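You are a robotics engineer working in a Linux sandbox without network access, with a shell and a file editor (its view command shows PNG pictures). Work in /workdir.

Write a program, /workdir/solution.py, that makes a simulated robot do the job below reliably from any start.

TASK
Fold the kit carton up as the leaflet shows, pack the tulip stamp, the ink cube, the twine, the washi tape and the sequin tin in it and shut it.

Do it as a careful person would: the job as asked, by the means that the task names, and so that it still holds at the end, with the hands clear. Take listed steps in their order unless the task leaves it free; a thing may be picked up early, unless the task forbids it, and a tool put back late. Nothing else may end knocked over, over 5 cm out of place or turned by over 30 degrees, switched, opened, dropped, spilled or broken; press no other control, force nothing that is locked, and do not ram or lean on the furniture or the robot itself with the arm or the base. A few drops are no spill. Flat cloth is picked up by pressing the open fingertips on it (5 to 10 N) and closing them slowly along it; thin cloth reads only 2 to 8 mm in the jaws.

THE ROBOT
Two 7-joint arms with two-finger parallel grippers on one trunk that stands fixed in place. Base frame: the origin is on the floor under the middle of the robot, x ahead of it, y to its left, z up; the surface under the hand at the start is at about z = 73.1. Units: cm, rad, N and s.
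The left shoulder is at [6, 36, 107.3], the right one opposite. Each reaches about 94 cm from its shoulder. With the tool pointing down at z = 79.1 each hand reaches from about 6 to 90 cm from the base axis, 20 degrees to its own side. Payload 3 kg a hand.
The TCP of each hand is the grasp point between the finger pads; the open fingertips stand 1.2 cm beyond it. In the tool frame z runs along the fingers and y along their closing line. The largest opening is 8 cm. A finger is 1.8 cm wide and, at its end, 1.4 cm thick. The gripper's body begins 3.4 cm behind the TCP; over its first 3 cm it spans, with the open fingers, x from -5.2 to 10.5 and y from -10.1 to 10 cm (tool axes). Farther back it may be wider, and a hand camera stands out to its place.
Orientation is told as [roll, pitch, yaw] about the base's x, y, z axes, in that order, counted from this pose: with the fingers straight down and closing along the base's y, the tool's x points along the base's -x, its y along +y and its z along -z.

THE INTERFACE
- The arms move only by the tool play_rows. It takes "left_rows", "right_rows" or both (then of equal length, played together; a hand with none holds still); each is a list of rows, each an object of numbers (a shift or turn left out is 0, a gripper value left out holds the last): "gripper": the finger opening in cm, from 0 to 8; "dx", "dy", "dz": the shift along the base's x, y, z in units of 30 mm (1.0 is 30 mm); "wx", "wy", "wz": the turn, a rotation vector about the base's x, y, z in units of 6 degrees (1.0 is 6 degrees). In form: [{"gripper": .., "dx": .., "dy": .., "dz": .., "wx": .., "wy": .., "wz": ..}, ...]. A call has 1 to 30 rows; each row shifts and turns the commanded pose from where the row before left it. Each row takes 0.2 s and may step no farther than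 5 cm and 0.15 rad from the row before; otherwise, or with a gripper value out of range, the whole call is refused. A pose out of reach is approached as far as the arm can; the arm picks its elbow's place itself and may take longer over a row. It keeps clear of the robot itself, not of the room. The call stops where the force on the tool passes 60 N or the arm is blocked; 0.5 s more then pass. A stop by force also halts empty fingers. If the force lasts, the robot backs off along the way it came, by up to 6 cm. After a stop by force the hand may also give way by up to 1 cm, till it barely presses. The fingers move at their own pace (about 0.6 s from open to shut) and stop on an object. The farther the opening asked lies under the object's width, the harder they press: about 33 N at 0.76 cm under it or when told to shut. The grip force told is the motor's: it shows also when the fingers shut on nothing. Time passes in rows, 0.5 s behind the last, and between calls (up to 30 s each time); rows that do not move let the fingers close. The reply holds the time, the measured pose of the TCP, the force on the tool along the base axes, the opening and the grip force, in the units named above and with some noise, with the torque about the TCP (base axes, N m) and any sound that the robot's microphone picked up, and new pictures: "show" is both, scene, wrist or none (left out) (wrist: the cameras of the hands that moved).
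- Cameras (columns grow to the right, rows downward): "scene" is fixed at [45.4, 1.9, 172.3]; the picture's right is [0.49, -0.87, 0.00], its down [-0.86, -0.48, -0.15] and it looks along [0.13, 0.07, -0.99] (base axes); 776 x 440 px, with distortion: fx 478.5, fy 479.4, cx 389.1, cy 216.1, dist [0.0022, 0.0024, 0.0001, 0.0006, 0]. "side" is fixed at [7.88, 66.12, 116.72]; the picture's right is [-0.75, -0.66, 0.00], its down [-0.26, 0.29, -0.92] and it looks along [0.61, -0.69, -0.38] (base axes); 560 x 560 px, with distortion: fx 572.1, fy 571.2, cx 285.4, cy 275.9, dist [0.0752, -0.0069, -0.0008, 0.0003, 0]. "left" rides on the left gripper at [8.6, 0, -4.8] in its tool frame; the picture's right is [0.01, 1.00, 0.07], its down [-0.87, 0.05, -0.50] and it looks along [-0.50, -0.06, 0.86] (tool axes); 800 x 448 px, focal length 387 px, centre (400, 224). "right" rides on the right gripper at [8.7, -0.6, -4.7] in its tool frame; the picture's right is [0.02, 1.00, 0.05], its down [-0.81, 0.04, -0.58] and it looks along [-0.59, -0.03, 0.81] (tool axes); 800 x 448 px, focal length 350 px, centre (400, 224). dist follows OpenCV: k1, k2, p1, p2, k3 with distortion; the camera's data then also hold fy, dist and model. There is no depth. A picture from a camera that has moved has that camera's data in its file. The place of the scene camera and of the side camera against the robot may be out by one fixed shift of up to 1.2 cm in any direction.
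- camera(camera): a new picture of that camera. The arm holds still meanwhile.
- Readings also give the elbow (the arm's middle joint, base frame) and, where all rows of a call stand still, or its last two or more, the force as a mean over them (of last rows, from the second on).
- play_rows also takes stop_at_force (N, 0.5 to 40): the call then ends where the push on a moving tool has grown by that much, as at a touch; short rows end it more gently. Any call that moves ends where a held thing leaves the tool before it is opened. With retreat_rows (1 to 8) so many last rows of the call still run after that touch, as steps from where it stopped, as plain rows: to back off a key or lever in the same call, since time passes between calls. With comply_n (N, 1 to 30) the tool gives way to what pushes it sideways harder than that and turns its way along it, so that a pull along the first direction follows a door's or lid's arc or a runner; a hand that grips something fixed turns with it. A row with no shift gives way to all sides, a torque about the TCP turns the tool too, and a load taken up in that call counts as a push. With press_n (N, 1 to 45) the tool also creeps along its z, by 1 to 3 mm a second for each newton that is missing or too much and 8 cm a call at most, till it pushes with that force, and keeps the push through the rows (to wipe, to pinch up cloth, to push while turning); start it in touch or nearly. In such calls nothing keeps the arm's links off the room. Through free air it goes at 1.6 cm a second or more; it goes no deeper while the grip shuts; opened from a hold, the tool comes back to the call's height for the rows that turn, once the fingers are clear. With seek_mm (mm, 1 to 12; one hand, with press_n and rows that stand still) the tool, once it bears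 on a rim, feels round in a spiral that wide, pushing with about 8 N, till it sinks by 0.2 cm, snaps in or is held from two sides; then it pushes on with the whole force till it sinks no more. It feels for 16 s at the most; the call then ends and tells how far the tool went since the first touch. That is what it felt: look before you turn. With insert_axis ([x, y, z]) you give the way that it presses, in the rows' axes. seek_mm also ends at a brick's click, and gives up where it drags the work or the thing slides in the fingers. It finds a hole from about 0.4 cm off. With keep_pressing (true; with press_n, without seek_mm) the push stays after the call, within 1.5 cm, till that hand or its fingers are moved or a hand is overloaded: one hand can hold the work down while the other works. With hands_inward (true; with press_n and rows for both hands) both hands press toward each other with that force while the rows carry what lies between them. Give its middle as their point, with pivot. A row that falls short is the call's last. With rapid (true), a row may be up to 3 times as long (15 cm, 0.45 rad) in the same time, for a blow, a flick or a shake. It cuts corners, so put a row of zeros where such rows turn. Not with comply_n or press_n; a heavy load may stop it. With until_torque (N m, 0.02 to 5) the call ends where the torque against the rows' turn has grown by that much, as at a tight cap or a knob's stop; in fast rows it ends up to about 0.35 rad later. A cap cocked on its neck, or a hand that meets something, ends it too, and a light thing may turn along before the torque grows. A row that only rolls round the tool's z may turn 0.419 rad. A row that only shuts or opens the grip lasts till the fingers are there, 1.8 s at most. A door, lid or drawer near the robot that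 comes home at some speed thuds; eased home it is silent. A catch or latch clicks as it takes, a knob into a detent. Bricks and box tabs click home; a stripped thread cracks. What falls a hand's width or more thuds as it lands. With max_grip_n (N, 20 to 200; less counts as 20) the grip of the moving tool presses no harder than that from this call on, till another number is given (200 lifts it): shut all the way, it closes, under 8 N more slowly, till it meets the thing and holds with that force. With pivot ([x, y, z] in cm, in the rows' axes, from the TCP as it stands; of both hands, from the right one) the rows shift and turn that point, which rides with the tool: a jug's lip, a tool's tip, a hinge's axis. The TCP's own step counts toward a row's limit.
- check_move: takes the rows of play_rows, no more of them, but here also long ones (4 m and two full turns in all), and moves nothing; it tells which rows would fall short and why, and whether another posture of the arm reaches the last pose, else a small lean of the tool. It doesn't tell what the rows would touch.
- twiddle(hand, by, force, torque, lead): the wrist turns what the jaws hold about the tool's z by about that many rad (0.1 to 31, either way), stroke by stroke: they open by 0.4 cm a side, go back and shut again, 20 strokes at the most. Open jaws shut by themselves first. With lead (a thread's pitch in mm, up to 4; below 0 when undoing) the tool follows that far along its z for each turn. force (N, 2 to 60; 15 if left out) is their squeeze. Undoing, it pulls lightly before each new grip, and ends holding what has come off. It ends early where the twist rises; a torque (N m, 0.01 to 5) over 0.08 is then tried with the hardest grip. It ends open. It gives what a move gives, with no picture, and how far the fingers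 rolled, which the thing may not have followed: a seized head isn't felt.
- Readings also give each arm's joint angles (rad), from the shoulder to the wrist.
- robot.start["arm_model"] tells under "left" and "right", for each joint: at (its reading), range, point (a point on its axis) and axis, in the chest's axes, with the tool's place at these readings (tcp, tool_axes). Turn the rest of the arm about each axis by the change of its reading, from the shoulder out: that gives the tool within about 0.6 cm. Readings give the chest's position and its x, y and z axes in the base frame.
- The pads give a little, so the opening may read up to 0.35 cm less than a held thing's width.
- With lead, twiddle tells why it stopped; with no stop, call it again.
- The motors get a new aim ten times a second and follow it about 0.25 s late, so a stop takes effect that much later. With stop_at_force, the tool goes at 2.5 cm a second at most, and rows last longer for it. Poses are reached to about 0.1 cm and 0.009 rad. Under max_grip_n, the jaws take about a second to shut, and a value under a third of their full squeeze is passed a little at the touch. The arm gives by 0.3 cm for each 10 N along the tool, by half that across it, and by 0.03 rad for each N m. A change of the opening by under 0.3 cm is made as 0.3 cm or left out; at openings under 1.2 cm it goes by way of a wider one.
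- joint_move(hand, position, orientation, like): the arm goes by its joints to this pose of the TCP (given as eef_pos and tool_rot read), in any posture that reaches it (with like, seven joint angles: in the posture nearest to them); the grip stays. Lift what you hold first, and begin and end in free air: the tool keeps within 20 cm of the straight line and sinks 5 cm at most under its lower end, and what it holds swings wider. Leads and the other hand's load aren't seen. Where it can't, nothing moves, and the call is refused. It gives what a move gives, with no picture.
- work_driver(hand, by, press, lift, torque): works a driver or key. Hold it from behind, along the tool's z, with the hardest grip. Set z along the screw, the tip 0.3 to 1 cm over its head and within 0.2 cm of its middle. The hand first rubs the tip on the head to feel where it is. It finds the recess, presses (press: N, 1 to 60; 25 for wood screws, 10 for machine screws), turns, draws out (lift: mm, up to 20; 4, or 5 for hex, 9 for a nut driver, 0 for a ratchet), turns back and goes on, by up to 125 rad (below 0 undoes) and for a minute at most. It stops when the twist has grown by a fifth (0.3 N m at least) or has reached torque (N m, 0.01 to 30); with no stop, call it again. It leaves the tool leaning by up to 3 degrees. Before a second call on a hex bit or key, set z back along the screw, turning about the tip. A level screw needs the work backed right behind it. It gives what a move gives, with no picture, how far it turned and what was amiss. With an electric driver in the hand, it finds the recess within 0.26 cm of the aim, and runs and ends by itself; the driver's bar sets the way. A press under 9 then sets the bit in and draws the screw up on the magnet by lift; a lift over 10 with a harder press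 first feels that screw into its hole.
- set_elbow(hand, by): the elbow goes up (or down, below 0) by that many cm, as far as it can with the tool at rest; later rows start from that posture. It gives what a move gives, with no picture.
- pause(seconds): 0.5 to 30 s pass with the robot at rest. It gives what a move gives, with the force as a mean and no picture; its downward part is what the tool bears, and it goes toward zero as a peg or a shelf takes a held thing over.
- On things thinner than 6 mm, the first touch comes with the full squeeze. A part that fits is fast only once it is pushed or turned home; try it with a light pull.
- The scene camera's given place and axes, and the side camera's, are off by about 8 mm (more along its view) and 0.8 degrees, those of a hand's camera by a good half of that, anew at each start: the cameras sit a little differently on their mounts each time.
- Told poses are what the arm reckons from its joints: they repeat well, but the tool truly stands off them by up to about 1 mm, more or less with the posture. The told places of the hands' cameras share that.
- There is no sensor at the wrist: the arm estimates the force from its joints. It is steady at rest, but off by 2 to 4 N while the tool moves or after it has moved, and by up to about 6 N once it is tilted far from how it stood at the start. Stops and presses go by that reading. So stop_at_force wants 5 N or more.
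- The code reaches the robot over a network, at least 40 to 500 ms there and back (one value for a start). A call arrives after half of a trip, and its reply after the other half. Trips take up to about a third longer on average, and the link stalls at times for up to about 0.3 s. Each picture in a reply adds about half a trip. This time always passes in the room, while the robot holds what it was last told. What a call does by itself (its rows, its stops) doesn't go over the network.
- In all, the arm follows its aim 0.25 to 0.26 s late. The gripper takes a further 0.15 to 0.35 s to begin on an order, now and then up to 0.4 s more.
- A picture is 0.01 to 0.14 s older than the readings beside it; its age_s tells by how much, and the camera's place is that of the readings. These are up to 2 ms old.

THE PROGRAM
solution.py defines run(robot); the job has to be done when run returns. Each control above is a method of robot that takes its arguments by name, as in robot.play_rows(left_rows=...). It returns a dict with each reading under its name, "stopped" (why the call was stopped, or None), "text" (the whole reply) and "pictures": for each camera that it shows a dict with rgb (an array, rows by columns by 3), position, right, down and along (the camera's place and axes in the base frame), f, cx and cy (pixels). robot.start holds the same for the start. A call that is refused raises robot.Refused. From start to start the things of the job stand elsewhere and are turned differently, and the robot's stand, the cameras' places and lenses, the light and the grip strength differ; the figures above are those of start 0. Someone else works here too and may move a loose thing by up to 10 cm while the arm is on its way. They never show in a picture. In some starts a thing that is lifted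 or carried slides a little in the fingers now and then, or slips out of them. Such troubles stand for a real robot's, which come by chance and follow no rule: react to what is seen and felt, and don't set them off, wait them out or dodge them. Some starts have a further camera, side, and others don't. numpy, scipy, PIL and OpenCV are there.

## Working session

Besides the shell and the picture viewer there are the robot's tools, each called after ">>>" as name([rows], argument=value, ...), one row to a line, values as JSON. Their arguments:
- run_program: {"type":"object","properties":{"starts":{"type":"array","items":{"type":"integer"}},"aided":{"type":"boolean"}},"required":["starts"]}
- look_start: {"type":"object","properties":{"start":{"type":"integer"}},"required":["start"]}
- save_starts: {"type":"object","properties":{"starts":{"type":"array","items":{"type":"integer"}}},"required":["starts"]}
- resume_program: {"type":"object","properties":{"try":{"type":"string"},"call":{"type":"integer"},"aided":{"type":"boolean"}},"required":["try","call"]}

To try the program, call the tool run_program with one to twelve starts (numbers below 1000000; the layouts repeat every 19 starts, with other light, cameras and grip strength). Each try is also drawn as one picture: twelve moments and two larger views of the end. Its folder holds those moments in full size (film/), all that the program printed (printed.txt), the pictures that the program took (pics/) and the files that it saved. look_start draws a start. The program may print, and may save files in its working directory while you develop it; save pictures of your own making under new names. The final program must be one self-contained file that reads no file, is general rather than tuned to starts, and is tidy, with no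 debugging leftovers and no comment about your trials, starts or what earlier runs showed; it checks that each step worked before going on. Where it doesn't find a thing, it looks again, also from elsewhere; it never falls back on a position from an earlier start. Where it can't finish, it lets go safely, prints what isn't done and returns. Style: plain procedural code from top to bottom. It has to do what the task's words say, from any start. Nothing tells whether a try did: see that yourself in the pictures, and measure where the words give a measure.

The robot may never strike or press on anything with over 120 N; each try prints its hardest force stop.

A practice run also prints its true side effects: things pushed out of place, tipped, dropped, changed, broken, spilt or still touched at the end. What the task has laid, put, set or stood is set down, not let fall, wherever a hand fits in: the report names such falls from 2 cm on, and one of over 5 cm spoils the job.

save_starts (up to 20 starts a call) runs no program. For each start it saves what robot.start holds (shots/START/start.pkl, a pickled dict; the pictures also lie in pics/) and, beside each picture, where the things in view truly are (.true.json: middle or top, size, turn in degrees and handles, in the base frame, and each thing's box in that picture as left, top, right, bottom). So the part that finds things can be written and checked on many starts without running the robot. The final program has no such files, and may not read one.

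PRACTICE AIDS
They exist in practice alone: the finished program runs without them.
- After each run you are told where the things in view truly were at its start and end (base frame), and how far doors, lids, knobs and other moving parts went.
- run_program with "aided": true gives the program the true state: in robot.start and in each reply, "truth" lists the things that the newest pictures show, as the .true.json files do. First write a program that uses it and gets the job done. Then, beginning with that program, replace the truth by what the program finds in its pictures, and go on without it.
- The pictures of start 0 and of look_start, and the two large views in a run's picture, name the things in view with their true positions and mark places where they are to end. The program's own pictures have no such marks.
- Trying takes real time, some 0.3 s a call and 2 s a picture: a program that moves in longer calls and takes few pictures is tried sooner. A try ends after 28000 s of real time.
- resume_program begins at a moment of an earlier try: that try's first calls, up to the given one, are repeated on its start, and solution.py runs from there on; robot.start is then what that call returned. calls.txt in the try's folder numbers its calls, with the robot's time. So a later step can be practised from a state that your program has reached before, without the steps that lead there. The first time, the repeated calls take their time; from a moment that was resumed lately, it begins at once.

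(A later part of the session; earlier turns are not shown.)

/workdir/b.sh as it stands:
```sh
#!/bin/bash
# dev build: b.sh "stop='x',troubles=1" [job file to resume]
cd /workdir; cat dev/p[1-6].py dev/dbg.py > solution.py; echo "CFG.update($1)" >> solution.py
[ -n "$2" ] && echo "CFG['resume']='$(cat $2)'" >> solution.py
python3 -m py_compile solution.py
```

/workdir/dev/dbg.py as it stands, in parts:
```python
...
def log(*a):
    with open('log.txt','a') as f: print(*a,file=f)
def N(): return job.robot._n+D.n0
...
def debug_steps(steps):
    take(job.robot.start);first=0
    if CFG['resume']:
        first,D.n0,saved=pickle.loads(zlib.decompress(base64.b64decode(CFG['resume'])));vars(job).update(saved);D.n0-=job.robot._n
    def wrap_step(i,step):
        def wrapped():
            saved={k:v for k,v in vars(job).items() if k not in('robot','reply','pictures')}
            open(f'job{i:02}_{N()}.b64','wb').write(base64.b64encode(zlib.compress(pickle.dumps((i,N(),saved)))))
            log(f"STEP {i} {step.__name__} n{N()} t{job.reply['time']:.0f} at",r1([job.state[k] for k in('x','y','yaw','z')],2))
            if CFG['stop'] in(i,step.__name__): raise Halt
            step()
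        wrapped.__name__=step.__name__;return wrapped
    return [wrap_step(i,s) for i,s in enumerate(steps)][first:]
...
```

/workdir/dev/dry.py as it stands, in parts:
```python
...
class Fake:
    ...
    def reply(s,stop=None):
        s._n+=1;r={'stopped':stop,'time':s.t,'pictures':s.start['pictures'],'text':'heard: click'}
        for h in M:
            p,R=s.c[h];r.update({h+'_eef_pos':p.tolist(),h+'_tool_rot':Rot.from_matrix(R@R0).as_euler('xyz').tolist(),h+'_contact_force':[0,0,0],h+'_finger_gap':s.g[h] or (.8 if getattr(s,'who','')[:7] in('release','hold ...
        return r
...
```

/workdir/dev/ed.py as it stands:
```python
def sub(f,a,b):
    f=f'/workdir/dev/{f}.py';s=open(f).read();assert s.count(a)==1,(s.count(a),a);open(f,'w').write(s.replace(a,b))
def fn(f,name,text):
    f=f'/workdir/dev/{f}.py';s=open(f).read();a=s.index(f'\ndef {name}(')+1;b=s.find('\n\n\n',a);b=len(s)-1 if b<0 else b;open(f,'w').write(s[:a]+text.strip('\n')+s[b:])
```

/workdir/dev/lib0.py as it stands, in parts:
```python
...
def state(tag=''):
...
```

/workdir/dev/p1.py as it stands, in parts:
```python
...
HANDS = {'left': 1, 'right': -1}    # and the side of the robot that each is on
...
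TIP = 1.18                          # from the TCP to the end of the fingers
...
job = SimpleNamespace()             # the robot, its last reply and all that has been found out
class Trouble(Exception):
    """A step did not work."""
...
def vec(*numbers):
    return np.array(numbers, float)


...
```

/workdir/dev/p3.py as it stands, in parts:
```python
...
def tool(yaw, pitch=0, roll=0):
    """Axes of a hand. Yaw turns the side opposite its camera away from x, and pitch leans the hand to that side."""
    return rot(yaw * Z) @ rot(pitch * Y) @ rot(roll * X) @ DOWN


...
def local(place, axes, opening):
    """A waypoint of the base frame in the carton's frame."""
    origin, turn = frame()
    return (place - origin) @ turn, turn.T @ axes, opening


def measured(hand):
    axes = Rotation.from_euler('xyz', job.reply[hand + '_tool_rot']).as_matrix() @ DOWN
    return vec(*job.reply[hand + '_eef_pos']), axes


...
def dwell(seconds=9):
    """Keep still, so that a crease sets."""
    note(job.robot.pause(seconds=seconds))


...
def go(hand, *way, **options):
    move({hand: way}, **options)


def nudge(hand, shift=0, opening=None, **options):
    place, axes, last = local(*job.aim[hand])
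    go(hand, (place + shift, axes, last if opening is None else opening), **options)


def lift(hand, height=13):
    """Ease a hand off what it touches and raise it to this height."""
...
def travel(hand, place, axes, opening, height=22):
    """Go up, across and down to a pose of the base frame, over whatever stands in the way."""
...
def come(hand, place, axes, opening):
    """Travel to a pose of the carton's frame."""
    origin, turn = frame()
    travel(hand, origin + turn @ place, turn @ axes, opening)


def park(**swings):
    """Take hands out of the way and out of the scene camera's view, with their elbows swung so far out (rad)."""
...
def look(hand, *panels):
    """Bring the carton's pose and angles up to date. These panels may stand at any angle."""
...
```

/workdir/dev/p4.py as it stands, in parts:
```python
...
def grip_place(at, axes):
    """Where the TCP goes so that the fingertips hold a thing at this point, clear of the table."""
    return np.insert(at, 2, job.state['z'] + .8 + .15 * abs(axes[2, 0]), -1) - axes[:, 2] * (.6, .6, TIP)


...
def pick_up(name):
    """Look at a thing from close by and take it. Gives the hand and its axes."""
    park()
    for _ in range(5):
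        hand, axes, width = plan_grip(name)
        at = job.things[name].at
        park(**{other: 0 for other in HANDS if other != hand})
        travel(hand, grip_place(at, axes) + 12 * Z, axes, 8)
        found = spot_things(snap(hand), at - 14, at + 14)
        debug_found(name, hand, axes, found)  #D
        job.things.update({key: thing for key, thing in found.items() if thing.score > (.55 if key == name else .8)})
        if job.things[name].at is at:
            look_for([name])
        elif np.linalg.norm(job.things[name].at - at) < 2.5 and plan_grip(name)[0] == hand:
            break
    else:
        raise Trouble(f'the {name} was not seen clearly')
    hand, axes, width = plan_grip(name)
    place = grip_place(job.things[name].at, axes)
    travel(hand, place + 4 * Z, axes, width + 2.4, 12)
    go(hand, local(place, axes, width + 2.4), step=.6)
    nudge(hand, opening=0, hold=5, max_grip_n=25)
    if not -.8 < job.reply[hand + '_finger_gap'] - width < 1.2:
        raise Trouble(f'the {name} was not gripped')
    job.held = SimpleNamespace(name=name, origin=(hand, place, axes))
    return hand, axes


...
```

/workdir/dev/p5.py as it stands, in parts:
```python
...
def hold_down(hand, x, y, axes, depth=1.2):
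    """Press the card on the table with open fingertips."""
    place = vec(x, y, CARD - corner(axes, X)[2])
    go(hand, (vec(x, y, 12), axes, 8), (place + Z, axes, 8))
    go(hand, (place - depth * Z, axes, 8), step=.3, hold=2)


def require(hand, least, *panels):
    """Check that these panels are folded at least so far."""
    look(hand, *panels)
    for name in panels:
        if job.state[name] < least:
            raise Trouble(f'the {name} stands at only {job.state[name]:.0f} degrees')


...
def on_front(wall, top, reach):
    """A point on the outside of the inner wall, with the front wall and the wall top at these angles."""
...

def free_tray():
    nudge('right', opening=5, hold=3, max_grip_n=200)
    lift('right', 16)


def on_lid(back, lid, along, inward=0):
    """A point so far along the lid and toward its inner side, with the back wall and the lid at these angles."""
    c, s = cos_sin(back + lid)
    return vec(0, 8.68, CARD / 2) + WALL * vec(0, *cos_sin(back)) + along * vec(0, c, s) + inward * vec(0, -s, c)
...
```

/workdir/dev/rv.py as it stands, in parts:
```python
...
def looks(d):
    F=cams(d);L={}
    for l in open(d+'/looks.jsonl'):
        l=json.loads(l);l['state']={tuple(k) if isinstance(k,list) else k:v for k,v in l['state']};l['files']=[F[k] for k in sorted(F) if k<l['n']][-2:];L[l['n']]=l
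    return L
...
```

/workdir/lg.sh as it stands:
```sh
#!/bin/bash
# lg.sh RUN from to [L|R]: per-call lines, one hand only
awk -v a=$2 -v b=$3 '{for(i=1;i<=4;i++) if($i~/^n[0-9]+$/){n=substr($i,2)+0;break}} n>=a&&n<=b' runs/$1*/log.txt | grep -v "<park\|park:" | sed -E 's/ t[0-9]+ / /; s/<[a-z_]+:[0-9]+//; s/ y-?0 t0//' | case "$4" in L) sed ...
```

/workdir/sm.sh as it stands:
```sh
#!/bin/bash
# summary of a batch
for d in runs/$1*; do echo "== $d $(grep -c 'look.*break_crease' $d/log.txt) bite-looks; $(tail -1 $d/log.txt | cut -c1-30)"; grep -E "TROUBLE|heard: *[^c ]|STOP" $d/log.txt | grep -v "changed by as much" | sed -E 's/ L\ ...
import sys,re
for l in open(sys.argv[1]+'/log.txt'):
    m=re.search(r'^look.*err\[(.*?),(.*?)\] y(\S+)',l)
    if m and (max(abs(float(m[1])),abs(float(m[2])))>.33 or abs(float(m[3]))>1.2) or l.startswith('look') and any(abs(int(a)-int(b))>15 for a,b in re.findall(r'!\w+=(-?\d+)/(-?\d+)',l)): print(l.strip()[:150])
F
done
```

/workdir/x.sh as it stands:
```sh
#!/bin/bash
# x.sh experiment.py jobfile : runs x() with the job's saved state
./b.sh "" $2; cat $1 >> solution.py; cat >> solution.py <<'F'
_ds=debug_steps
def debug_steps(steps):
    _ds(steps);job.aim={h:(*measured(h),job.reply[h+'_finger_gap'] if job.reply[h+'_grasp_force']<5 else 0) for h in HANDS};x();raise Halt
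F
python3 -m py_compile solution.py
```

```bash
cd /workdir/dev && python3 - <<'F'
from ed import *
fn('p5','lock_front','''
def inner_finger_at(point, opening):
    """A waypoint with the jaws astride the front wall."""
    return point - opening / 2 * Y + TIP * Z, tool(0), opening


def roll_inner_wall():
    """Push the front wall upright and the inner wall over the ears, till both are between the jaws."""
    def pushing(first, last, count):
        return [inner_finger_at(on_front(wall, top, 4) - 1.4 * Y, 6) for wall, top in np.linspace(first, last, count)]

    if job.state['top'] + job.state['inner'] < 75:
        go('right', (vec(0, -21, 13), tool(0), 6))
        go('right', *pushing((42, 18), (90, 45), 14), *pushing((91, 50), (91, 93), 10),
           *pushing((91, 90), (91, 62), 6), *pushing((91, 62), (91, 90), 6), step=.7)
        go('right', *[inner_finger_at(on_front(91, *bend), 6) for bend in np.linspace((93, 2.7), (125, 3.4), 8)])
        go('right', *[inner_finger_at(on_front(90, 125, 3.4), opening) for opening in np.linspace(6, 4, 6)])
    else:
        go('right', inner_finger_at(vec(0, -5, 11), 8))
        go('right', inner_finger_at(vec(0, -5, 3), 8), *[inner_finger_at(vec(0, y - 8.9, 4.5), y) for y in np.linspace(8, 4, 9)],
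           inner_finger_at(on_front(90, 125, 3.4), 4), step=.6)
    job.state.update(top=50, inner=55)


def lock_front():
    """Squeeze the inner wall against the ears, draw it outward over the slots and press its tabs home with the palm."""
    come('left', vec(0, 19, 13), tool(0, 5), 8)
    come('right', vec(0, -18, 16), tool(0), 6)
    look('right')
    hold_down('left', -.4, 19, tool(0, 5))
    look('right')
    if not job.clicks:
        roll_inner_wall()
        points = [on_front(90, *bend) for bend in np.linspace((125, 3.4), (155, 4.4), 14)]
        go('right', *[inner_finger_at(point, point[1] + 9.13) for point in points], hold=2)
    for outward, depth in ((8.35, .1), (8.5, .5), (8.15, .5), (8.35, 1)):
        if job.clicks:
            break
        squeeze = np.linspace((job.aim['right'][2], 1.2), (.9, 1.6), 7)     # rising, as the tabs ride over the floor
        go('right', *[inner_finger_at(vec(0, opening - 8.87, z), opening) for opening, z in squeeze], hold=3)
        go('right', inner_finger_at(vec(0, -outward, 1.2), 1.25), hold=3)
        go('right', inner_finger_at(vec(0, -outward, -depth), 1.25), step=.2, hold=5)
        go('right', inner_finger_at(vec(0, -7.87, 1.2), 1.6), step=.3, hold=2)
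    if not job.clicks:
        raise Trouble('the tabs did not click')
    job.state.update({'front': 90, 'top': 82, 'inner': 98, 'near side': 90, 'far side': 90})
    nudge('right', opening=5, hold=3)
    lift('right', 16)
    lift('left')
    require('right', 80, 'front')
    job.locked = ['near side', 'far side', 'near front ear', 'far front ear', 'front', 'top', 'inner']
''')
F
cd .. && tail -3 runs/055_start60/calls.txt && python3 - <<'F'
import pickle,zlib,base64,types,sys
import numpy as np
i,n,s=pickle.loads(zlib.decompress(base64.b64decode(open('runs/053_start60/job06_231.b64').read())))
s['state'].update(top=50,inner=55)
open('/tmp/j.b64','wb').write(base64.b64encode(zlib.compress(pickle.dumps((i,263,s)))))
F
cat > dev/x1.py <<'F'
def x():
    park();lock_front()
    for step in (raise_back, fold_wings, fold_flap, raise_back, pack, shut):
        saved={k:v for k,v in vars(job).items() if k not in('robot','reply','pictures')}
        log('STEP',step.__name__,f'n{N()}');park();step()
F
./x.sh dev/x1.py /tmp/j.b64
```

```text
260 705.0 s play_rows
261 705.2 s camera
262 705.4 s camera
```

```bash
cd /workdir/dev && python3 - <<'F'
from ed import *
sub('dbg',"D.n0-=job.robot._n\n","D.n0-=job.robot._n\n        for h in HANDS:\n            if np.linalg.norm(measured(h)[0]-job.aim[h][0])>2.6: job.aim[h]=(*measured(h),job.reply[h+'_finger_gap'])\n")
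F
cd ..; ./b.sh "troubles=1" /tmp/j.b64
```

```text
(no output)
```

>>> resume_program(try="055_start60", call=262, aided=true)

```text
start 60: the program ran to its end; ended at 1544 s after 331 calls; force stops 0; side effects: none; picture: runs/057_start60/film.png
truly, at the start (base frame, cm): kit carton middle [52.2, 5.3, 72.6], turned 34.0 degrees; tulip stamp middle [75.9, -4.9, 73.4], turned -139.0 degrees; kit carton inside top [52.1, 5.5, 72.7], turned 34.0 degrees; ink cube middle [72.2, -26.0, 73.4], turned -66.0 degrees; twine middle [65.0, -19.2, 73.4], turned -146.0 degrees; washi tape middle [75.8, 11.5, 73.4], turned 99.0 degrees; sequin tin middle [77.9, 19.6, 73.3], turned 152.0 degrees; kit carton inner wall middle [61.6, -8.8, 72.6], turned to 0.0 degrees (shut 90.0, open 0.0); kit carton left front ear middle [49.5, -10.0, 72.6], turned to 0.0 degrees (shut 90.0, open 0.0); kit carton wall top middle [60.0, -6.5, 72.6], turned to 0.0 degrees (shut 90.0, open 0.0); kit carton front wall middle [58.4, -4.0, 72.6], turned to 0.0 degrees (shut 90.0, open 0.0); model window wall middle [63.6, -42.4, 78.6], turned -10.0 degrees; kit carton left side middle [43.3, -0.6, 72.6], turned to -0.0 degrees (shut 90.0, open 0.0); kit carton right front ear middle [67.4, 1.8, 72.6], turned to -0.0 degrees (shut 90.0, open 0.0); model tulip middle [52.9, -45.8, 75.9], turned -100.0 degrees; kit carton right back ear middle [55.0, 20.5, 72.6], turned to -0.0 degrees (shut 90.0, open 0.0)
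truly, at the end (base frame, cm): kit carton middle [53.2, -3.3, 72.6], turned 0.0 degrees; tulip stamp middle [57.9, -3.5, 73.7], turned -175.0 degrees; kit carton inside top [53.2, -3.2, 72.7], turned 0.0 degrees; ink cube middle [53.0, 1.6, 73.7], turned 1.0 degrees; twine middle [52.9, -8.0, 73.7], turned -146.0 degrees; washi tape middle [48.1, -3.5, 73.7], turned 83.0 degrees; sequin tin middle [53.3, -3.4, 73.6], turned 167.0 degrees; model tulip middle [52.9, -45.8, 75.9], turned -100.0 degrees; model desk top middle [50.5, -61.2, 72.9], turned -34.0 degrees; model drawer unit middle [59.6, -58.9, 75.6], turned -96.0 degrees; model window wall middle [63.6, -42.4, 78.6], turned -10.0 degrees; model clock wall middle [66.0, -48.1, 78.6], turned -10.0 degrees; wall rack middle [60.9, -44.3, 73.7], turned -100.0 degrees; model book chest middle [51.8, -80.4, 74.1], turned -58.0 degrees
truly, parts that move: kit carton inner wall turns from 90 (shut) to 0 (open) degrees: 0 at the start, 0 to 120.8 on the way, 106.1 at the end; kit carton left front ear turns from 90 (shut) to 0 (open) degrees: 0 at the start, 0 to 97.6 on the way, 89.6 at the end; kit carton wall top turns from 90 (shut) to 0 (open) degrees: 0 at the start, 0 to 81 on the way, 72.7 at the end; kit carton front wall turns from 90 (shut) to 0 (open) degrees: 0 at the start, 0 to 91.3 on the way, 89.7 at the end; kit carton left side turns from 90 (shut) to 0 (open) degrees: -0 at the start, -0 to 89.2 on the way, 89.2 at the end; kit carton right front ear turns from 90 (shut) to 0 (open) degrees: -0 at the start, -0 to 101.5 on the way, 89.6 at the end; kit carton right back ear turns from 90 (shut) to 0 (open) degrees: -0 at the start, -0 to 90.8 on the way, 89.5 at the end; kit carton lid flap turns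 from 90 (shut) to 0 (open) degrees: 0 at the start, 0 to 100.9 on the way, 87.7 at the end
The carton is folded, packed and shut.
```

```bash
cd /workdir && ./sm.sh 057; grep -E "^STEP|^look" runs/057*/log.txt; ./lg.sh 057_start60 272 290 R
```

```text
== runs/057_start60 6 bite-looks; END 594 1544.4
STEP 6 lock_front n267 t719 at 53.51,6.28,3.02,72.41
look n271 lock_front seen154 err[-0.03,-0.26] y0.1 ns=85 fs=88 nfe=86 ffe=89 nbe=90 fbe=90 fro=54 top=49 !inn=57/68
look n275 lock_front seen170 err[-0.05,-0.26] y0.1 !inn=58/68
look n288 require seen114 err[-0.10,-0.13] y-0.2 fro=91 top=82 inn=98
STEP 7 raise_back n292 t780 at 53.41,6.07,2.81,72.41
look n295 hold_tray seen164 err[-0.12,-0.11] y-0.1
look n310 require seen184 err[-0.09,-0.11] y-0.1 bac=38
STEP 8 fold_wings n315 t847 at 53.01,-3.01,-0.12,72.41
look n318 hold_tray seen186 err[-0.07,-0.12] y-0.0
look n336 fold_wings seen62 err[0.13,-0.01] y0.2 bac=3
look n341 break_crease seen114 err[0.03,0.13] y0.3
look n351 break_crease seen116 err[0.04,0.12] y0.3 fla=21
look n355 break_crease seen111 err[0.10,0.03] y0.0
look n366 break_crease seen115 err[0.06,0.05] y-0.1 fw=20
look n371 break_crease seen117 err[-0.02,0.12] y0.1
look n381 break_crease seen116 err[-0.06,0.09] y0.2 nw=17
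look n389 fold_over seen126 err[0.03,0.06] y0.4
look n399 fold_over seen150 err[0.13,0.10] y0.1 !nw=86/97
look n409 require seen99 err[-0.03,0.18] y0.2 nw=99 fw=98
STEP 9 fold_flap n415 t1067 at 53.07,-2.62,0.24,72.41
look n419 hold_tray seen201 err[-0.13,-0.08] y0.2 bac=8
look n425 fold_over seen172 err[0.09,-0.01] y-0.1
look n435 fold_flap seen215 err[-0.04,-0.06] y-0.3 fla=58
look n437 require seen214 err[-0.04,-0.05] y-0.3
STEP 10 raise_back n441 t1126 at 53.06,-2.95,-0.27,72.41
look n444 hold_tray seen212 err[-0.13,-0.10] y-0.0 bac=14
look n459 require seen239 err[-0.10,-0.06] y-0.3 bac=39
STEP 11 pack n464 t1192 at 53.00,-3.16,-0.31,72.41
STEP 12 shut n562 t1451 at 53.00,-3.16,-0.31,72.41
look n565 shut seen298 err[0.05,-0.01] y0.0
look n591 require seen153 err[-0.15,-0.09] y-0.3 nbe=83 bac=87 lid=90 fla=90
  n272 hold_down:877 R[-0.05,-17.66,16.03] F[-0,1,0] g5.96 C[0.0,0.3,0.2]
  n273 hold_down:878 R[-0.15,-17.69,16.07] F[-0,1,0] g5.96 C[0.0,0.3,0.2]
look n275 lock_front seen170 err[-0.05,-0.26] y0.1 !inn=58/68
  n276 roll_inner_wall:1071 R[-0.13,-8.91,12.29] F[-1,-0,1] g7.97 C[0.0,0.3,0.2] tab[-6.91,6.54]
  n277 roll_inner_wall:1072 R[-0.19,-6.86,5.86] F[-1,-1,1] g4.06 C[0.0,0.3,0.3] fro=86 top=43 inn=74 tab[-3.87,3.74]
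  n278 roll_inner_wall:1072 R[-0.14,-7.13,4.69] F[-1,1,2] g4.05 C[0.0,0.3,0.2] fro=84 top=48 inn=84 tab[-4.62,2.68]
  n279 lock_front:1087 R[-0.18,-7.48,2.56] F[-1,1,2] g3.08 C[0.0,0.3,0.2] fro=88 top=56 inn=102 tab[-6.18,0.94]
  n280 lock_front:1092 R[-0.18,-8.14,2.92] F[1,6,1] g0.97 C[0.0,0.2,0.6] y-0 t1 nfe=90 ffe=90 fro=90 top=61 inn=119 lid=2 tab[-8.06,0.41]
  n281 lock_front:1093 R[-0.18,-8.44,2.57] F[1,10,-0] g1.34 C[0.0,0.1,0.3] tab[-8.06,0.40]
  n282 lock_front:1094 R[-0.09,-8.43,2.15] F[-7,4,21] g1.26 C[0.0,0.1,0.2] top=81 inn=99 tab[-8.06,0.20]heard: click, click
  n283 lock_front:1095 R[-0.13,-8.52,2.42] F[-0,2,-1] g1.58 C[0.1,0.1,0.4] y-0 t1 tab[-8.01,0.20]
  n284 lock_front:1099 R[-0.09,-8.57,2.46] F[-2,-0,-0] g4.98 C[0.1,0.1,0.2] lid=0 tab[-7.95,0.21]
  n285 lift:461 R[-0.21,-8.55,16.11] F[-0,-1,-0] g4.98 C[0.1,0.1,0.2] tab[-7.95,0.21]
  n286 lift:461 R[-0.13,-8.52,16.04] F[-1,-0,0] g4.98 C[0.0,0.2,0.2] tab[-7.95,0.21]
look n288 require seen114 err[-0.10,-0.13] y-0.2 fro=91 top=82 inn=98
  n289 lift:461 R[-0.03,-8.56,16.04] F[-1,-1,2] g4.98 C[0.1,0.1,0.2]
```

```bash
cd /workdir && grep " top=" runs/057*/log.txt | grep -v "^look" | sed -E 's/ L\[[^]]*\] F\[[^]]*\] g[0-9.-]+//' | tail -n 6 | cut -c1-170; python3 - <<'F'
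import json
for l in open('runs/057_start60/looks.jsonl'):
    r=json.loads(l);T=r['truth'];print(r['n'],T.get('kit carton wall top',{}).get('now'),end='; ')
print()
for l in open('runs/046_start51/looks.jsonl'):
    r=json.loads(l);T=r.get('truth',{})
    if r['n']>240:print(r['n'],T.get('kit carton wall top',{}).get('now'),end='; ')
F
grep -c . runs/057*/log.txt; grep "heard" runs/057*/log.txt | cut -c1-40,120-; grep " top=" runs/046_start51/log.txt | grep -v "^look" | tail -3 | cut -c1-40,120-
```

```text
  n280 t752 lock_front:1092 R[-0.18,-8.14,2.92] F[1,6,1] g0.97 C[0.0,0.2,0.6] y-0 t1 nfe=90 ffe=90 fro=90 top=61 inn=119 lid=2 tab[-8.06,0.41]
  n282 t756 lock_front:1094 R[-0.09,-8.43,2.15] F[-7,4,21] g1.26 C[0.0,0.1,0.2] y-0 t0 top=81 inn=99 tab[-8.06,0.20]heard: click, click
  n301 t803 tip_tray:1120<raise_back:1147 R[-0.15,-9.13,3.63] F[1,-0,-1] g0.94 C[0.2,-0.2,2.2] y0 t13 top=79 inn=101
  n307 t828 free_tray:1124<raise_back:1155 R[-0.17,-8.24,3.64] F[-2,-2,-0] g4.94 C[0.2,0.1,0.2] y0 t0 top=78
  n421 t1082 hold_tray:1112<fold_flap:1205 R[-0.03,-8.23,3.53] F[-0,-0,2] g0.94 C[0.1,0.1,0.2] y-0 t0 top=76 inn=104
  n449 t1146 raise_back:1146 R[-0.05,-8.32,3.47] F[-0,1,1] g0.92 C[0.2,0.0,0.2] y0 t0 top=74
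271 40.1; 275 40.1; 288 79.8; 295 79.8; 310 77.5; 318 77.5; 336 None; 341 None; 351 None; 355 None; 366 None; 371 None; 381 None; 389 None; 399 None; 409 None; 419 76.0; 425 75.8; 435 74.3; 437 74.3; 444 74.3; 459 72.7; 565 72.7; 591 72.7; 
253 None; 260 None; 267 None; 273 None; 277 None; 287 None; 295 None; 310 None; 315 None; 325 None; 329 None; 339 None; 344 None; 354 None; 363 None; 372 None; 374 None; 382 None; 392 None; 402 None; 412 None; 417 None; 426 None; 434 None; 438 None; 448 None; 583 None; 609 None; 312
  n282 t756 lock_front:1094 L[-0.26,18.90 t0 top=81 inn=99 tab[-8.06,0.20]heard: click, click
  n244 t664 lock_front:1057 L[-0.48,18.90 nfe=90 ffe=90 top=95 inn=29
  n245 t668 lock_front:1059 L[-0.43,18.91 t0 top=98 inn=54
  n246 t671 lock_front:1060 L[-0.35,18.90 fro=89 top=86 inn=93 STOP:row 10 (right hand): the held thing left the tool; the commanded pose is now the measuredheard: click, click
```

```bash
cd /workdir/dev && python3 - <<'F'
from ed import *
fn('p5','free_tray','''
def free_tray():
    """Let go of the front wall and press on it with the palm, since a grip lets its tabs work up in their slots."""
    nudge('right', opening=5, hold=3, max_grip_n=200)
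    go('right', (vec(0, -8.35, .7), tool(0), 5), step=.25)
    dwell()
    lift('right', 16)
''')
sub('p5',"""    nudge('right', opening=5, hold=3)
    lift('right', 16)
    lift('left')
    require('right', 80, 'front')""","""    free_tray()
    lift('left')
    require('right', 80, 'front')""")
F
cd ..; grep -E "^found|TROUBLE|^STEP" runs/053_start68/log.txt | cut -c1-170; ls runs/053_start68/pics | head -60 | tr '\n' ' '
```

```text
STEP 0 survey n3 t8 at 0.00,0.00,0.00,73.00
STEP 1 lay_out n41 t114 at 61.91,-15.28,337.72,73.15
found n43 tulip stamp left yaw0 lean0 tuli:0.84/0.18
TROUBLE n46 the tulip stamp was not gripped
STEP 1 lay_out n50 t141 at 61.91,-15.28,337.72,73.15
found n52 tulip stamp left yaw0 lean0
found n63 tulip stamp left yaw-8 lean0 tuli:0.91/0.14
found n80 ink cube left yaw-202 lean33
found n94 ink cube left yaw-202 lean33
found n108 ink cube left yaw-202 lean33
found n122 ink cube left yaw-202 lean33
found n136 ink cube left yaw-202 lean33
TROUBLE n147 the ink cube was not seen clearly
STEP 1 lay_out n147 t499 at 61.91,-15.28,337.72,73.15
found n150 ink cube left yaw-202 lean33
found n164 ink cube left yaw-202 lean33
found n178 ink cube left yaw-202 lean33
found n192 ink cube left yaw-202 lean33
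found n206 ink cube left yaw-202 lean33
TROUBLE n217 the ink cube was not seen clearly
000_left.json 000_left.png 000_right.json 000_right.png 000_scene.json 000_scene.png 000_side.json 000_side.png 004_scene.json 004_scene.png 007_left.json 007_left.png 009_left.json 009_left.png 012_left.json 012_left.png 014_left.json 014_left.png 020_right.json 020_right.png 022_right.json 022_right.png 025_right.json 025_right.png 028_right.json 028_right.png 034_left.json 034_left.png 038_right.json 038_right.png 040_scene.json 040_scene.png 043_left.json 043_left.png 044_scene.json 044_scene.png 049_left.json 049_left.png 050_scene.json 050_scene.png 055_left.json 055_left.png 067_left.json 067_left.png 073_left.json 073_left.png 077_right.json 077_right.png 079_scene.json 079_scene.png 082_left.json 082_left.png 102_left.json 102_left.png 109_left.json 109_left.png 113_right.json 113_right.png 115_scene.json 115_scene.png 
```

View /workdir/runs/057_start60/film.png

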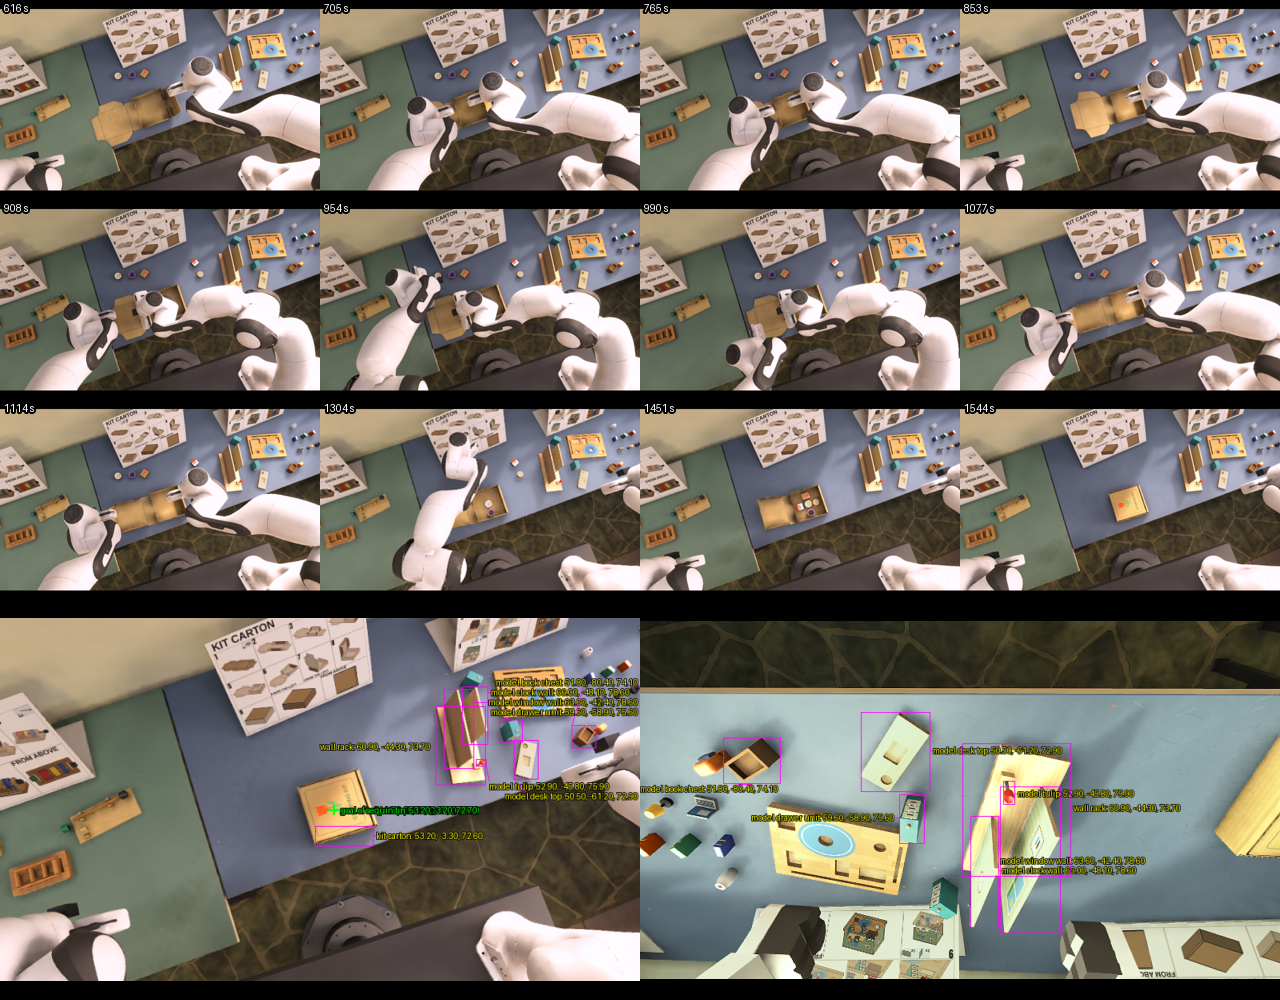

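```bash
cd /workdir && cat dev/rv.py | head -40; ./lg.sh 053_start68 42 49 L;  ./lg.sh 053_start68 78 81 L
```

```text
# view a run's looks: rv.py RUN n n ... -> v/o.png
import sys,glob,os
sys.path.insert(0,'/workdir');from mont import mont
exec(open('/workdir/solution.py').read())
def pic(f):
    p=json.load(open(f[:-4]+'.json'));p={k:np.array(v) if isinstance(v,list) else v for k,v in p.items()};p['rgb']=cv2.imread(f)[...,::-1].copy();p['name']=f[:-4].split('_')[-1];return p
def cams(d):
    C=[int(l.split()[0]) for l in open(d+'/calls.txt') if l.split()[-1]=='camera'];F=sorted((f for f in glob.glob(d+'/pics/*.png') if '/000_' not in f),key=lambda f:int(os.path.basename(f).split('_')[0]))
    return dict(zip(C[::-1],F[::-1]))
def looks(d):
    F=cams(d);L={}
    for l in open(d+'/looks.jsonl'):
        l=json.loads(l);l['state']={tuple(k) if isinstance(k,list) else k:v for k,v in l['state']};l['files']=[F[k] for k in sorted(F) if k<l['n']][-2:];L[l['n']]=l
    return L
def overlay(p,state,crop=True):
    job.state=state
    if 'edges' not in p: mark_card(p)
    k=3 if p['name']=='scene' else 1;im=cv2.resize(p['rgb'][...,::-1],None,fx=k,fy=k,interpolation=cv2.INTER_CUBIC);px=project(p,carton_rims(state),state)
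    face,index,found,normals,w=match(p,state,.2)
    for q,ww in zip(px[face,index],w): cv2.circle(im,tuple(np.round((q+.5)*k*8).astype(int).tolist()),12,(0,255,0) if ww>0 else (0,0,255),-1,cv2.LINE_AA,3)
    if k>1: c=np.clip((px[0].mean(0)*k).astype(int)-(400,224),0,None);im=im[c[1]:c[1]+448,c[0]:c[0]+800]
    return im
if __name__=='__main__':
    L=looks(sys.argv[1]);mont([overlay(pic(f),L[int(n)]['state']) for n in sys.argv[2:] for f in L[int(n)]['files']],'/workdir/v/o.png',2,700)
  n42 travel:484 L[-1.47,41.14,13.98] F[-0,-1,3] g7.96 C[0.1,0.0,0.2]
found n43 tulip stamp left yaw0 lean0 tuli:0.84/0.18
  n44 travel:484 L[-1.56,41.21,5.92] F[1,-1,-1] g5.97 C[0.1,0.0,0.2] tuli[68.5,24.1,1.0]t0
  n45 pick_up:672 L[-1.57,41.19,1.95] F[-0,-2,-0] g5.97 C[0.1,0.0,0.2]
  n46 pick_up:673 L[-1.57,41.19,1.96] F[-0,-2,0] g0.0 C[0.1,0.0,0.2]
TROUBLE n46 the tulip stamp was not gripped
  n47 let_go:1252 L[-1.57,41.18,1.96] F[-0,-2,-0] g1.0 C[0.1,0.0,0.2]
  n48 lift:461 L[-1.58,41.20,17.95] F[2,-0,-0] g1.0 C[0.1,0.0,0.2]
  n49 lift:461 L[-1.53,41.18,21.92] F[-0,-1,1] g1.0 C[0.1,0.0,0.2]
  n78 travel:484 L[10.04,30.77,21.98] F[1,-1,2] g8.0 C[0.1,0.0,0.2]
  n79 travel:484 L[15.81,28.30,13.86] F[3,0,-1] g8.0 C[0.1,0.0,0.2]
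found n80 ink cube left yaw-202 lean33
  n81 lift:461 L[15.86,28.39,22.01] F[2,-0,-0] g8.0 C[0.1,0.0,0.2]
```

View /workdir/runs/053_start68/pics/102_left.png

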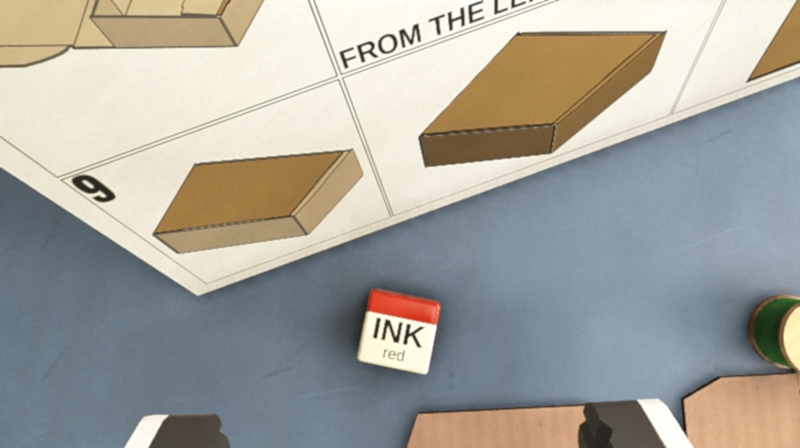

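```bash
cd /workdir/dev && python3 - <<'F'
from ed import *
sub('p4',"travel(hand, grip_place(at, axes) + 12 * Z, axes, 8)","travel(hand, grip_place(at, axes) - 12 * axes[:, 2], axes, 8)")
sub('p4',"""    go(hand, local(place, axes, width + 2.4), step=.6)
    nudge(hand, opening=0, hold=5, max_grip_n=25)
    if not -.8""","""    go(hand, local(place, axes, width + 2.4), step=.4, stop_at_force=12)
    if not job.reply['stopped']:
        nudge(hand, opening=0, hold=5, max_grip_n=25)
    if not -.8""")
sub('p6',"tries=3","tries=5")
F
cd ..; ./b.sh "troubles=3"
```

```text
(no output)
```

>>> run_program(starts=[68,54,58,59], aided=true)

```text
start 68: the program ran to its end; ended at 324 s after 112 calls; force stops 0; side effects: none; picture: runs/058_start68/film.png
truly, at the start (base frame, cm): kit carton middle [62.0, -15.3, 73.3], turned -22.0 degrees; tulip stamp middle [76.5, 23.5, 74.1], turned 86.0 degrees; kit carton inside top [62.0, -15.1, 73.4], turned -22.0 degrees; ink cube middle [87.9, 4.9, 74.1], turned -126.0 degrees; twine middle [79.3, -13.0, 74.2], turned -74.0 degrees; washi tape middle [75.9, -34.9, 74.0], turned -101.0 degrees; sequin tin middle [74.4, -26.8, 74.1], turned 152.0 degrees; model window wall middle [67.7, -42.4, 79.2], turned -19.0 degrees; model tulip middle [56.7, -44.1, 76.6], turned -109.0 degrees; kit carton wall top middle [56.7, -28.4, 73.3], turned to 0.0 degrees (shut 90.0, open 0.0); kit carton inner wall middle [55.6, -31.0, 73.3], turned to 0.0 degrees (shut 90.0, open 0.0); kit carton front wall middle [57.7, -25.7, 73.3], turned to 0.0 degrees (shut 90.0, open 0.0); kit carton left lid wing middle [61.3, 9.0, 73.3], turned to 0.0 degrees (shut 90.0, open 0.0); kit carton right front ear middle [67.7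, -29.7, 73.3], turned to 0.0 degrees (shut 90.0, open 0.0); model clock wall middle [69.1, -48.3, 79.2], turned -19.0 degrees; kit carton lid flap middle [74.0, 14.6, 73.3], turned to -0.0 degrees (shut 90.0, open 0.0)
truly, at the end (base frame, cm): kit carton middle [62.0, -15.3, 73.3], turned -22.0 degrees; tulip stamp middle [82.7, 23.5, 74.1], turned 90.0 degrees; kit carton inside top [62.1, -15.2, 73.4], turned -22.0 degrees; ink cube middle [82.5, 36.0, 74.1], turned 1.0 degrees; twine middle [81.4, -19.0, 74.2], turned -89.0 degrees; washi tape middle [75.9, -34.9, 74.0], turned -101.0 degrees; sequin tin middle [80.2, -28.0, 74.1], turned 152.0 degrees; model window wall middle [67.7, -42.4, 79.2], turned -19.0 degrees; model clock wall middle [69.1, -48.3, 79.2], turned -19.0 degrees; kit carton right front ear middle [67.7, -29.8, 73.3], turned to 0.0 degrees (shut 90.0, open 0.0); kit carton right side middle [71.9, -19.3, 73.3], turned to 0.0 degrees (shut 90.0, open 0.0); wall rack middle [64.7, -43.9, 74.4], turned -109.0 degrees; model tulip middle [56.7, -44.1, 76.6], turned -109.0 degrees; kit carton front wall middle [57.8, -25.7, 73.3], turned to 0.0 degrees (shut 90.0, open 0.0); model drawer unit middle [73.2, -57.0, 76.0], turned -90.0 degrees; kit carton wall top middle [56.7, -28.4, 73.3], turned to 0.0 degrees (shut 90.0, open 0.0)
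truly, parts that move: kit carton wall top turns from 90 (shut) to 0 (open) degrees: 0 at the start, 0 to 0 on the way, 0 at the end; kit carton inner wall turns from 90 (shut) to 0 (open) degrees: 0 at the start, 0 to 0 on the way, -0 at the end; kit carton front wall turns from 90 (shut) to 0 (open) degrees: 0 at the start, 0 to 0 on the way, 0 at the end; kit carton left lid wing turns from 90 (shut) to 0 (open) degrees: 0 at the start, 0 to 0 on the way, 0 at the end; kit carton right front ear turns from 90 (shut) to 0 (open) degrees: 0 at the start, 0 to 0 on the way, 0 at the end; kit carton lid flap turns from 90 (shut) to 0 (open) degrees: -0 at the start, -0 to -0 on the way, -0 at the end; kit carton left front ear turns from 90 (shut) to 0 (open) degrees: 0 at the start, 0 to 0 on the way, 0 at the end; kit carton left back ear turns from 90 (shut) to 0 (open) degrees: -0 at the start, -0 to -0 on the way, 0 at the end
lay_out: the right arm fell short
lay_out: the right arm fell short
lay_out: the right arm fell short

start 54: the program crashed; ended at 2032 s after 699 calls; force stops 0; side effects: kit ink on the floor; picture: runs/058_start54/film.png
truly, at the start (base frame, cm): kit carton middle [61.0, 16.9, 72.5], turned -171.0 degrees; tulip stamp middle [79.0, -2.0, 73.3], turned -132.0 degrees; kit carton inside top [61.0, 16.7, 72.6], turned -171.0 degrees; ink cube middle [77.2, 16.4, 73.3], turned -179.0 degrees; twine middle [78.2, 25.9, 73.3], turned -143.0 degrees; washi tape middle [84.1, -16.2, 73.2], turned -7.0 degrees; sequin tin middle [77.2, 32.3, 73.2], turned -99.0 degrees; model window wall middle [65.7, -30.7, 78.8], turned 34.0 degrees; model clock wall middle [71.6, -33.4, 78.8], turned 34.0 degrees; kit carton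 lid flap middle [66.2, -14.8, 72.5], turned to 0.0 degrees (shut 90.0, open 0.0); kit carton right lid wing middle [55.0, -6.6, 72.5], turned to 0.0 degrees (shut 90.0, open 0.0); kit carton right front ear middle [48.6, 26.3, 72.5], turned to -0.0 degrees (shut 90.0, open 0.0); kit carton lid middle [64.5, -4.7, 72.5], turned to 0.1 degrees (shut 90.0, open 0.0); model tulip middle [60.1, -41.0, 76.0], turned -56.0 degrees; wall rack middle [65.0, -34.2, 73.7], turned -56.0 degrees; kit carton inner wall middle [58.2, 33.6, 72.5], turned to -0.0 degrees (shut 90.0, open 0.0)
truly, at the end (base frame, cm): kit carton middle [34.4, -16.4, 5.5], turned 158.0 degrees; tulip stamp middle [54.5, -12.7, 73.3], turned -91.0 degrees; ink cube middle [-13.7, -32.5, 1.2], turned 128.0 degrees; twine middle [59.1, -7.9, 73.3], turned -143.0 degrees; washi tape middle [53.9, -2.8, 73.2], turned 82.0 degrees; sequin tin middle [49.8, -7.0, 73.2], turned -81.0 degrees; model tulip middle [60.1, -41.0, 76.0], turned -56.0 degrees; model desk top middle [58.5, -53.7, 72.8], turned -112.0 degrees; model book chest middle [57.4, -70.9, 74.0], turned -90.0 degrees; model drawer unit middle [69.0, -53.9, 75.2], turned -112.0 degrees; model window wall middle [65.7, -30.7, 78.8], turned 34.0 degrees; wall rack middle [65.0, -34.2, 73.7], turned -56.0 degrees
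truly, parts that move: kit carton lid flap turns from 90 (shut) to 0 (open) degrees: 0 at the start, 0 to 113.5 on the way, 63.7 at the end; kit carton right lid wing turns from 90 (shut) to 0 (open) degrees: 0 at the start, 0 to 160.6 on the way, 94.5 at the end; kit carton right front ear turns from 90 (shut) to 0 (open) degrees: -0 at the start, -56 to 153.3 on the way, 89.6 at the end; kit carton lid turns from 90 (shut) to 0 (open) degrees: 0.1 at the start, -2.5 to 13 on the way, -2 at the end; kit carton inner wall turns from 90 (shut) to 0 (open) degrees: -0 at the start, -0 to 122.5 on the way, 91 at the end; kit carton left lid wing turns from 90 (shut) to 0 (open) degrees: 0 at the start, 0 to 164.2 on the way, 98.1 at the end; kit carton right back ear turns from 90 (shut) to 0 (open) degrees: -0 at the start, -56 to 152.5 on the way, 89.9 at the end; kit carton wall top turns from 90 (shut) to 0 (open) degrees: -0 at the start, -0 to 89.1 on the way, 88.2 at the end
pack: the tulip stamp was not gripped
pack: not found: ink cube
Traceback (most recent call last):
  File "solution.py", line 1385, in run
    try: _run(robot);log('END',N(),job.reply['time'])
         ~~~~^^^^^^^
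  File "solution.py", line 1309, in run
    if not attempt(step):
           ~~~~~~~^^^^^^
  File "solution.py", line 1282, in attempt
    step()
    ~~~~^^
  File "solution.py", line 1378, in wrapped
    step()
    ~~~~^^
  File "solution.py", line 747, in pack
    hand, axes = pick_up(max(waiting, key=lambda name: job.things[name].at[1]))
                         ~~~^^^^^^^^^^^^^^^^^^^^^^^^^^^^^^^^^^^^^^^^^^^^^^^^^^
  File "solution.py", line 747, in <lambda>
    hand, axes = pick_up(max(waiting, key=lambda name: job.things[name].at[1]))
                                                       ~~~~~~~~~~^^^^^^
KeyError: 'ink cube'

start 58: the program ran to its end; ended at 1767 s after 614 calls; force stops 0; side effects: none; picture: runs/058_start58/film.png
truly, at the start (base frame, cm): kit carton middle [62.2, -19.7, 72.1], turned 13.0 degrees; tulip stamp middle [77.9, 14.4, 73.0], turned 2.0 degrees; kit carton inside top [62.1, -19.6, 72.3], turned 13.0 degrees; ink cube middle [81.3, 9.1, 73.0], turned -80.0 degrees; twine middle [84.5, -4.1, 73.0], turned 84.0 degrees; washi tape middle [70.6, 22.1, 73.0], turned -152.0 degrees; sequin tin middle [81.3, -21.0, 72.9], turned 105.0 degrees; kit carton left side middle [51.7, -22.1, 72.1], turned to -0.0 degrees (shut 90.0, open 0.0); kit carton left front ear middle [54.2, -33.0, 72.1], turned to -0.0 degrees (shut 90.0, open 0.0); kit carton front wall middle [64.6, -30.7, 72.1], turned to -0.0 degrees (shut 90.0, open 0.0); kit carton wall top middle [65.2, -33.5, 72.1], turned to -0.0 degrees (shut 90.0, open 0.0); model window wall middle [72.6, -43.1, 78.2], turned 26.0 degrees; kit carton inner wall middle [65.8, -36.3, 72.1], turned to -0.0 degrees (shut 90.0, open 0.0); kit carton right side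 middle [72.6, -17.4, 72.1], turned to -0.0 degrees (shut 90.0, open 0.0); kit carton right front ear middle [75.0, -28.4, 72.1], turned to -0.0 degrees (shut 90.0, open 0.0); kit carton left back ear middle [49.3, -11.1, 72.1], turned to 0.0 degrees (shut 90.0, open 0.0)
truly, at the end (base frame, cm): kit carton middle [57.6, -13.7, 72.1], turned 0.0 degrees; tulip stamp middle [52.6, -13.5, 73.3], turned 1.0 degrees; kit carton inside top [57.6, -13.5, 72.3], turned 0.0 degrees; ink cube middle [62.7, -13.5, 73.3], turned -89.0 degrees; twine middle [57.5, -8.2, 73.3], turned 146.0 degrees; washi tape middle [57.6, -13.6, 73.3], turned -121.0 degrees; sequin tin middle [57.6, -18.1, 73.2], turned -180.0 degrees; model desk top middle [56.9, -60.1, 72.5], turned -89.0 degrees; model tulip middle [65.8, -52.2, 75.6], turned -64.0 degrees; model drawer unit middle [67.2, -59.4, 75.2], turned -92.0 degrees; model book chest middle [55.0, -76.5, 73.5], turned -95.0 degrees; model window wall middle [72.6, -43.1, 78.2], turned 26.0 degrees
truly, parts that move: kit carton left side turns from 90 (shut) to 0 (open) degrees: -0 at the start, -0 to 153.4 on the way, 90.1 at the end; kit carton left front ear turns from 90 (shut) to 0 (open) degrees: -0 at the start, -54.4 to 153 on the way, 89.6 at the end; kit carton front wall turns from 90 (shut) to 0 (open) degrees: -0 at the start, -0 to 91.1 on the way, 89.4 at the end; kit carton wall top turns from 90 (shut) to 0 (open) degrees: -0 at the start, -0 to 97.2 on the way, 89.3 at the end; kit carton inner wall turns from 90 (shut) to 0 (open) degrees: -0 at the start, -0 to 108.8 on the way, 89.9 at the end; kit carton right side turns from 90 (shut) to 0 (open) degrees: -0 at the start, -0 to 147.4 on the way, 89.2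 at the end; kit carton right front ear turns from 90 (shut) to 0 (open) degrees: -0 at the start, -30.3 to 150.3 on the way, 89.6 at the end; kit carton left back ear turns from 90 (shut) to 0 (open) degrees: 0 at the start, -54.3 to 154.1 on the way, 89.5 at the end
The carton is folded, packed and shut.

start 59: the program ran to its end; ended at 1954 s after 621 calls; force stops 0; side effects: none; picture: runs/058_start59/film.png
truly, at the start (base frame, cm): kit carton middle [51.3, -2.3, 73.1], turned -19.0 degrees; tulip stamp middle [73.6, 17.0, 74.1], turned -160.0 degrees; kit carton inside top [51.4, -2.1, 73.3], turned -19.0 degrees; ink cube middle [67.4, -32.6, 73.9], turned 95.0 degrees; twine middle [71.8, 8.3, 73.9], turned -176.0 degrees; washi tape middle [74.2, -10.6, 73.8], turned 41.0 degrees; sequin tin middle [83.4, 19.0, 73.8], turned -121.0 degrees; kit carton left lid wing middle [49.6, 21.9, 73.1], turned to 0.0 degrees (shut 90.0, open 0.0); kit carton lid middle [58.6, 18.4, 73.1], turned to 0.0 degrees (shut 90.0, open 0.0); kit carton lid flap middle [62.0, 28.1, 73.1], turned to 0.0 degrees (shut 90.0, open 0.0); model window wall middle [64.6, -45.5, 79.1], turned 9.0 degrees; kit carton back wall middle [55.1, 8.3, 73.1], turned to -0.0 degrees (shut 90.0, open 0.0); kit carton left back ear middle [45.0, 11.8, 73.1], turned to 0.0 degrees (shut 90.0, open 0.0); kit carton right lid wing middle [67.9, 15.5, 73.1], turned to -0.0 degrees (shut 90.0, open 0.0); kit carton right front ear middle [57.7, -16.4, 73.1], turned to 0.0 degrees (shut 90.0, open 0.0); kit carton right back ear middle [65.1, 4.7, 73.1], turned to 0.0 degrees (shut 90.0, open 0.0)
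truly, at the end (base frame, cm): kit carton middle [52.1, -16.5, 73.1], turned 0.0 degrees; tulip stamp middle [47.6, -16.9, 74.3], turned -88.0 degrees; kit carton inside top [52.1, -16.3, 73.3], turned 0.0 degrees; ink cube middle [51.9, -21.2, 74.2], turned -89.0 degrees; twine middle [51.8, -16.6, 74.2], turned 30.0 degrees; washi tape middle [52.0, -11.5, 74.1], turned 132.0 degrees; sequin tin middle [57.2, -16.6, 74.1], turned -48.0 degrees; model tulip middle [55.5, -52.2, 76.5], turned -81.0 degrees; model desk top middle [42.4, -67.1, 73.5], turned -81.0 degrees; model drawer unit middle [57.0, -63.3, 76.2], turned -49.0 degrees; model window wall middle [64.6, -45.5, 79.1], turned 9.0 degrees; model clock wall middle [68.6, -50.2, 79.1], turned 9.0 degrees; wall rack middle [62.6, -48.2, 74.2], turned -81.0 degrees; kit carton wall top middle [52.1, -24.9, 78.2], turned to 89.5 degrees (shut 90.0, open 0.0); kit carton lid flap middle [52.1, -23.9, 78.8], turned to 91.9 degrees (shut 90.0, open 0.0); kit carton left front ear middle [46.8, -24.9, 75.7], turned to 89.6 degrees (shut 90.0, open 0.0)
truly, parts that move: kit carton left lid wing turns from 90 (shut) to 0 (open) degrees: 0 at the start, 0 to 165.2 on the way, 103.5 at the end; kit carton lid turns from 90 (shut) to 0 (open) degrees: 0 at the start, -3.1 to 83.6 on the way, 83.6 at the end; kit carton lid flap turns from 90 (shut) to 0 (open) degrees: 0 at the start, 0 to 100.6 on the way, 91.9 at the end; kit carton back wall turns from 90 (shut) to 0 (open) degrees: -0 at the start, -2.1 to 90.5 on the way, 86.8 at the end; kit carton left back ear turns from 90 (shut) to 0 (open) degrees: 0 at the start, -63.2 to 150.9 on the way, 89.4 at the end; kit carton right lid wing turns from 90 (shut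) to 0 (open) degrees: -0 at the start, -0 to 162.6 on the way, 96.1 at the end; kit carton right front ear turns from 90 (shut) to 0 (open) degrees: 0 at the start, -59 to 149.7 on the way, 89.6 at the end; kit carton right back ear turns from 90 (shut) to 0 (open) degrees: 0 at the start, -59.7 to 154.1 on the way, 89.4 at the end
pack: stopped in row 5 (left hand): the held thing left the tool; the commanded pose is now the measured one
letting go: the twine slipped out of the fingers
The carton is folded, packed and shut.
```

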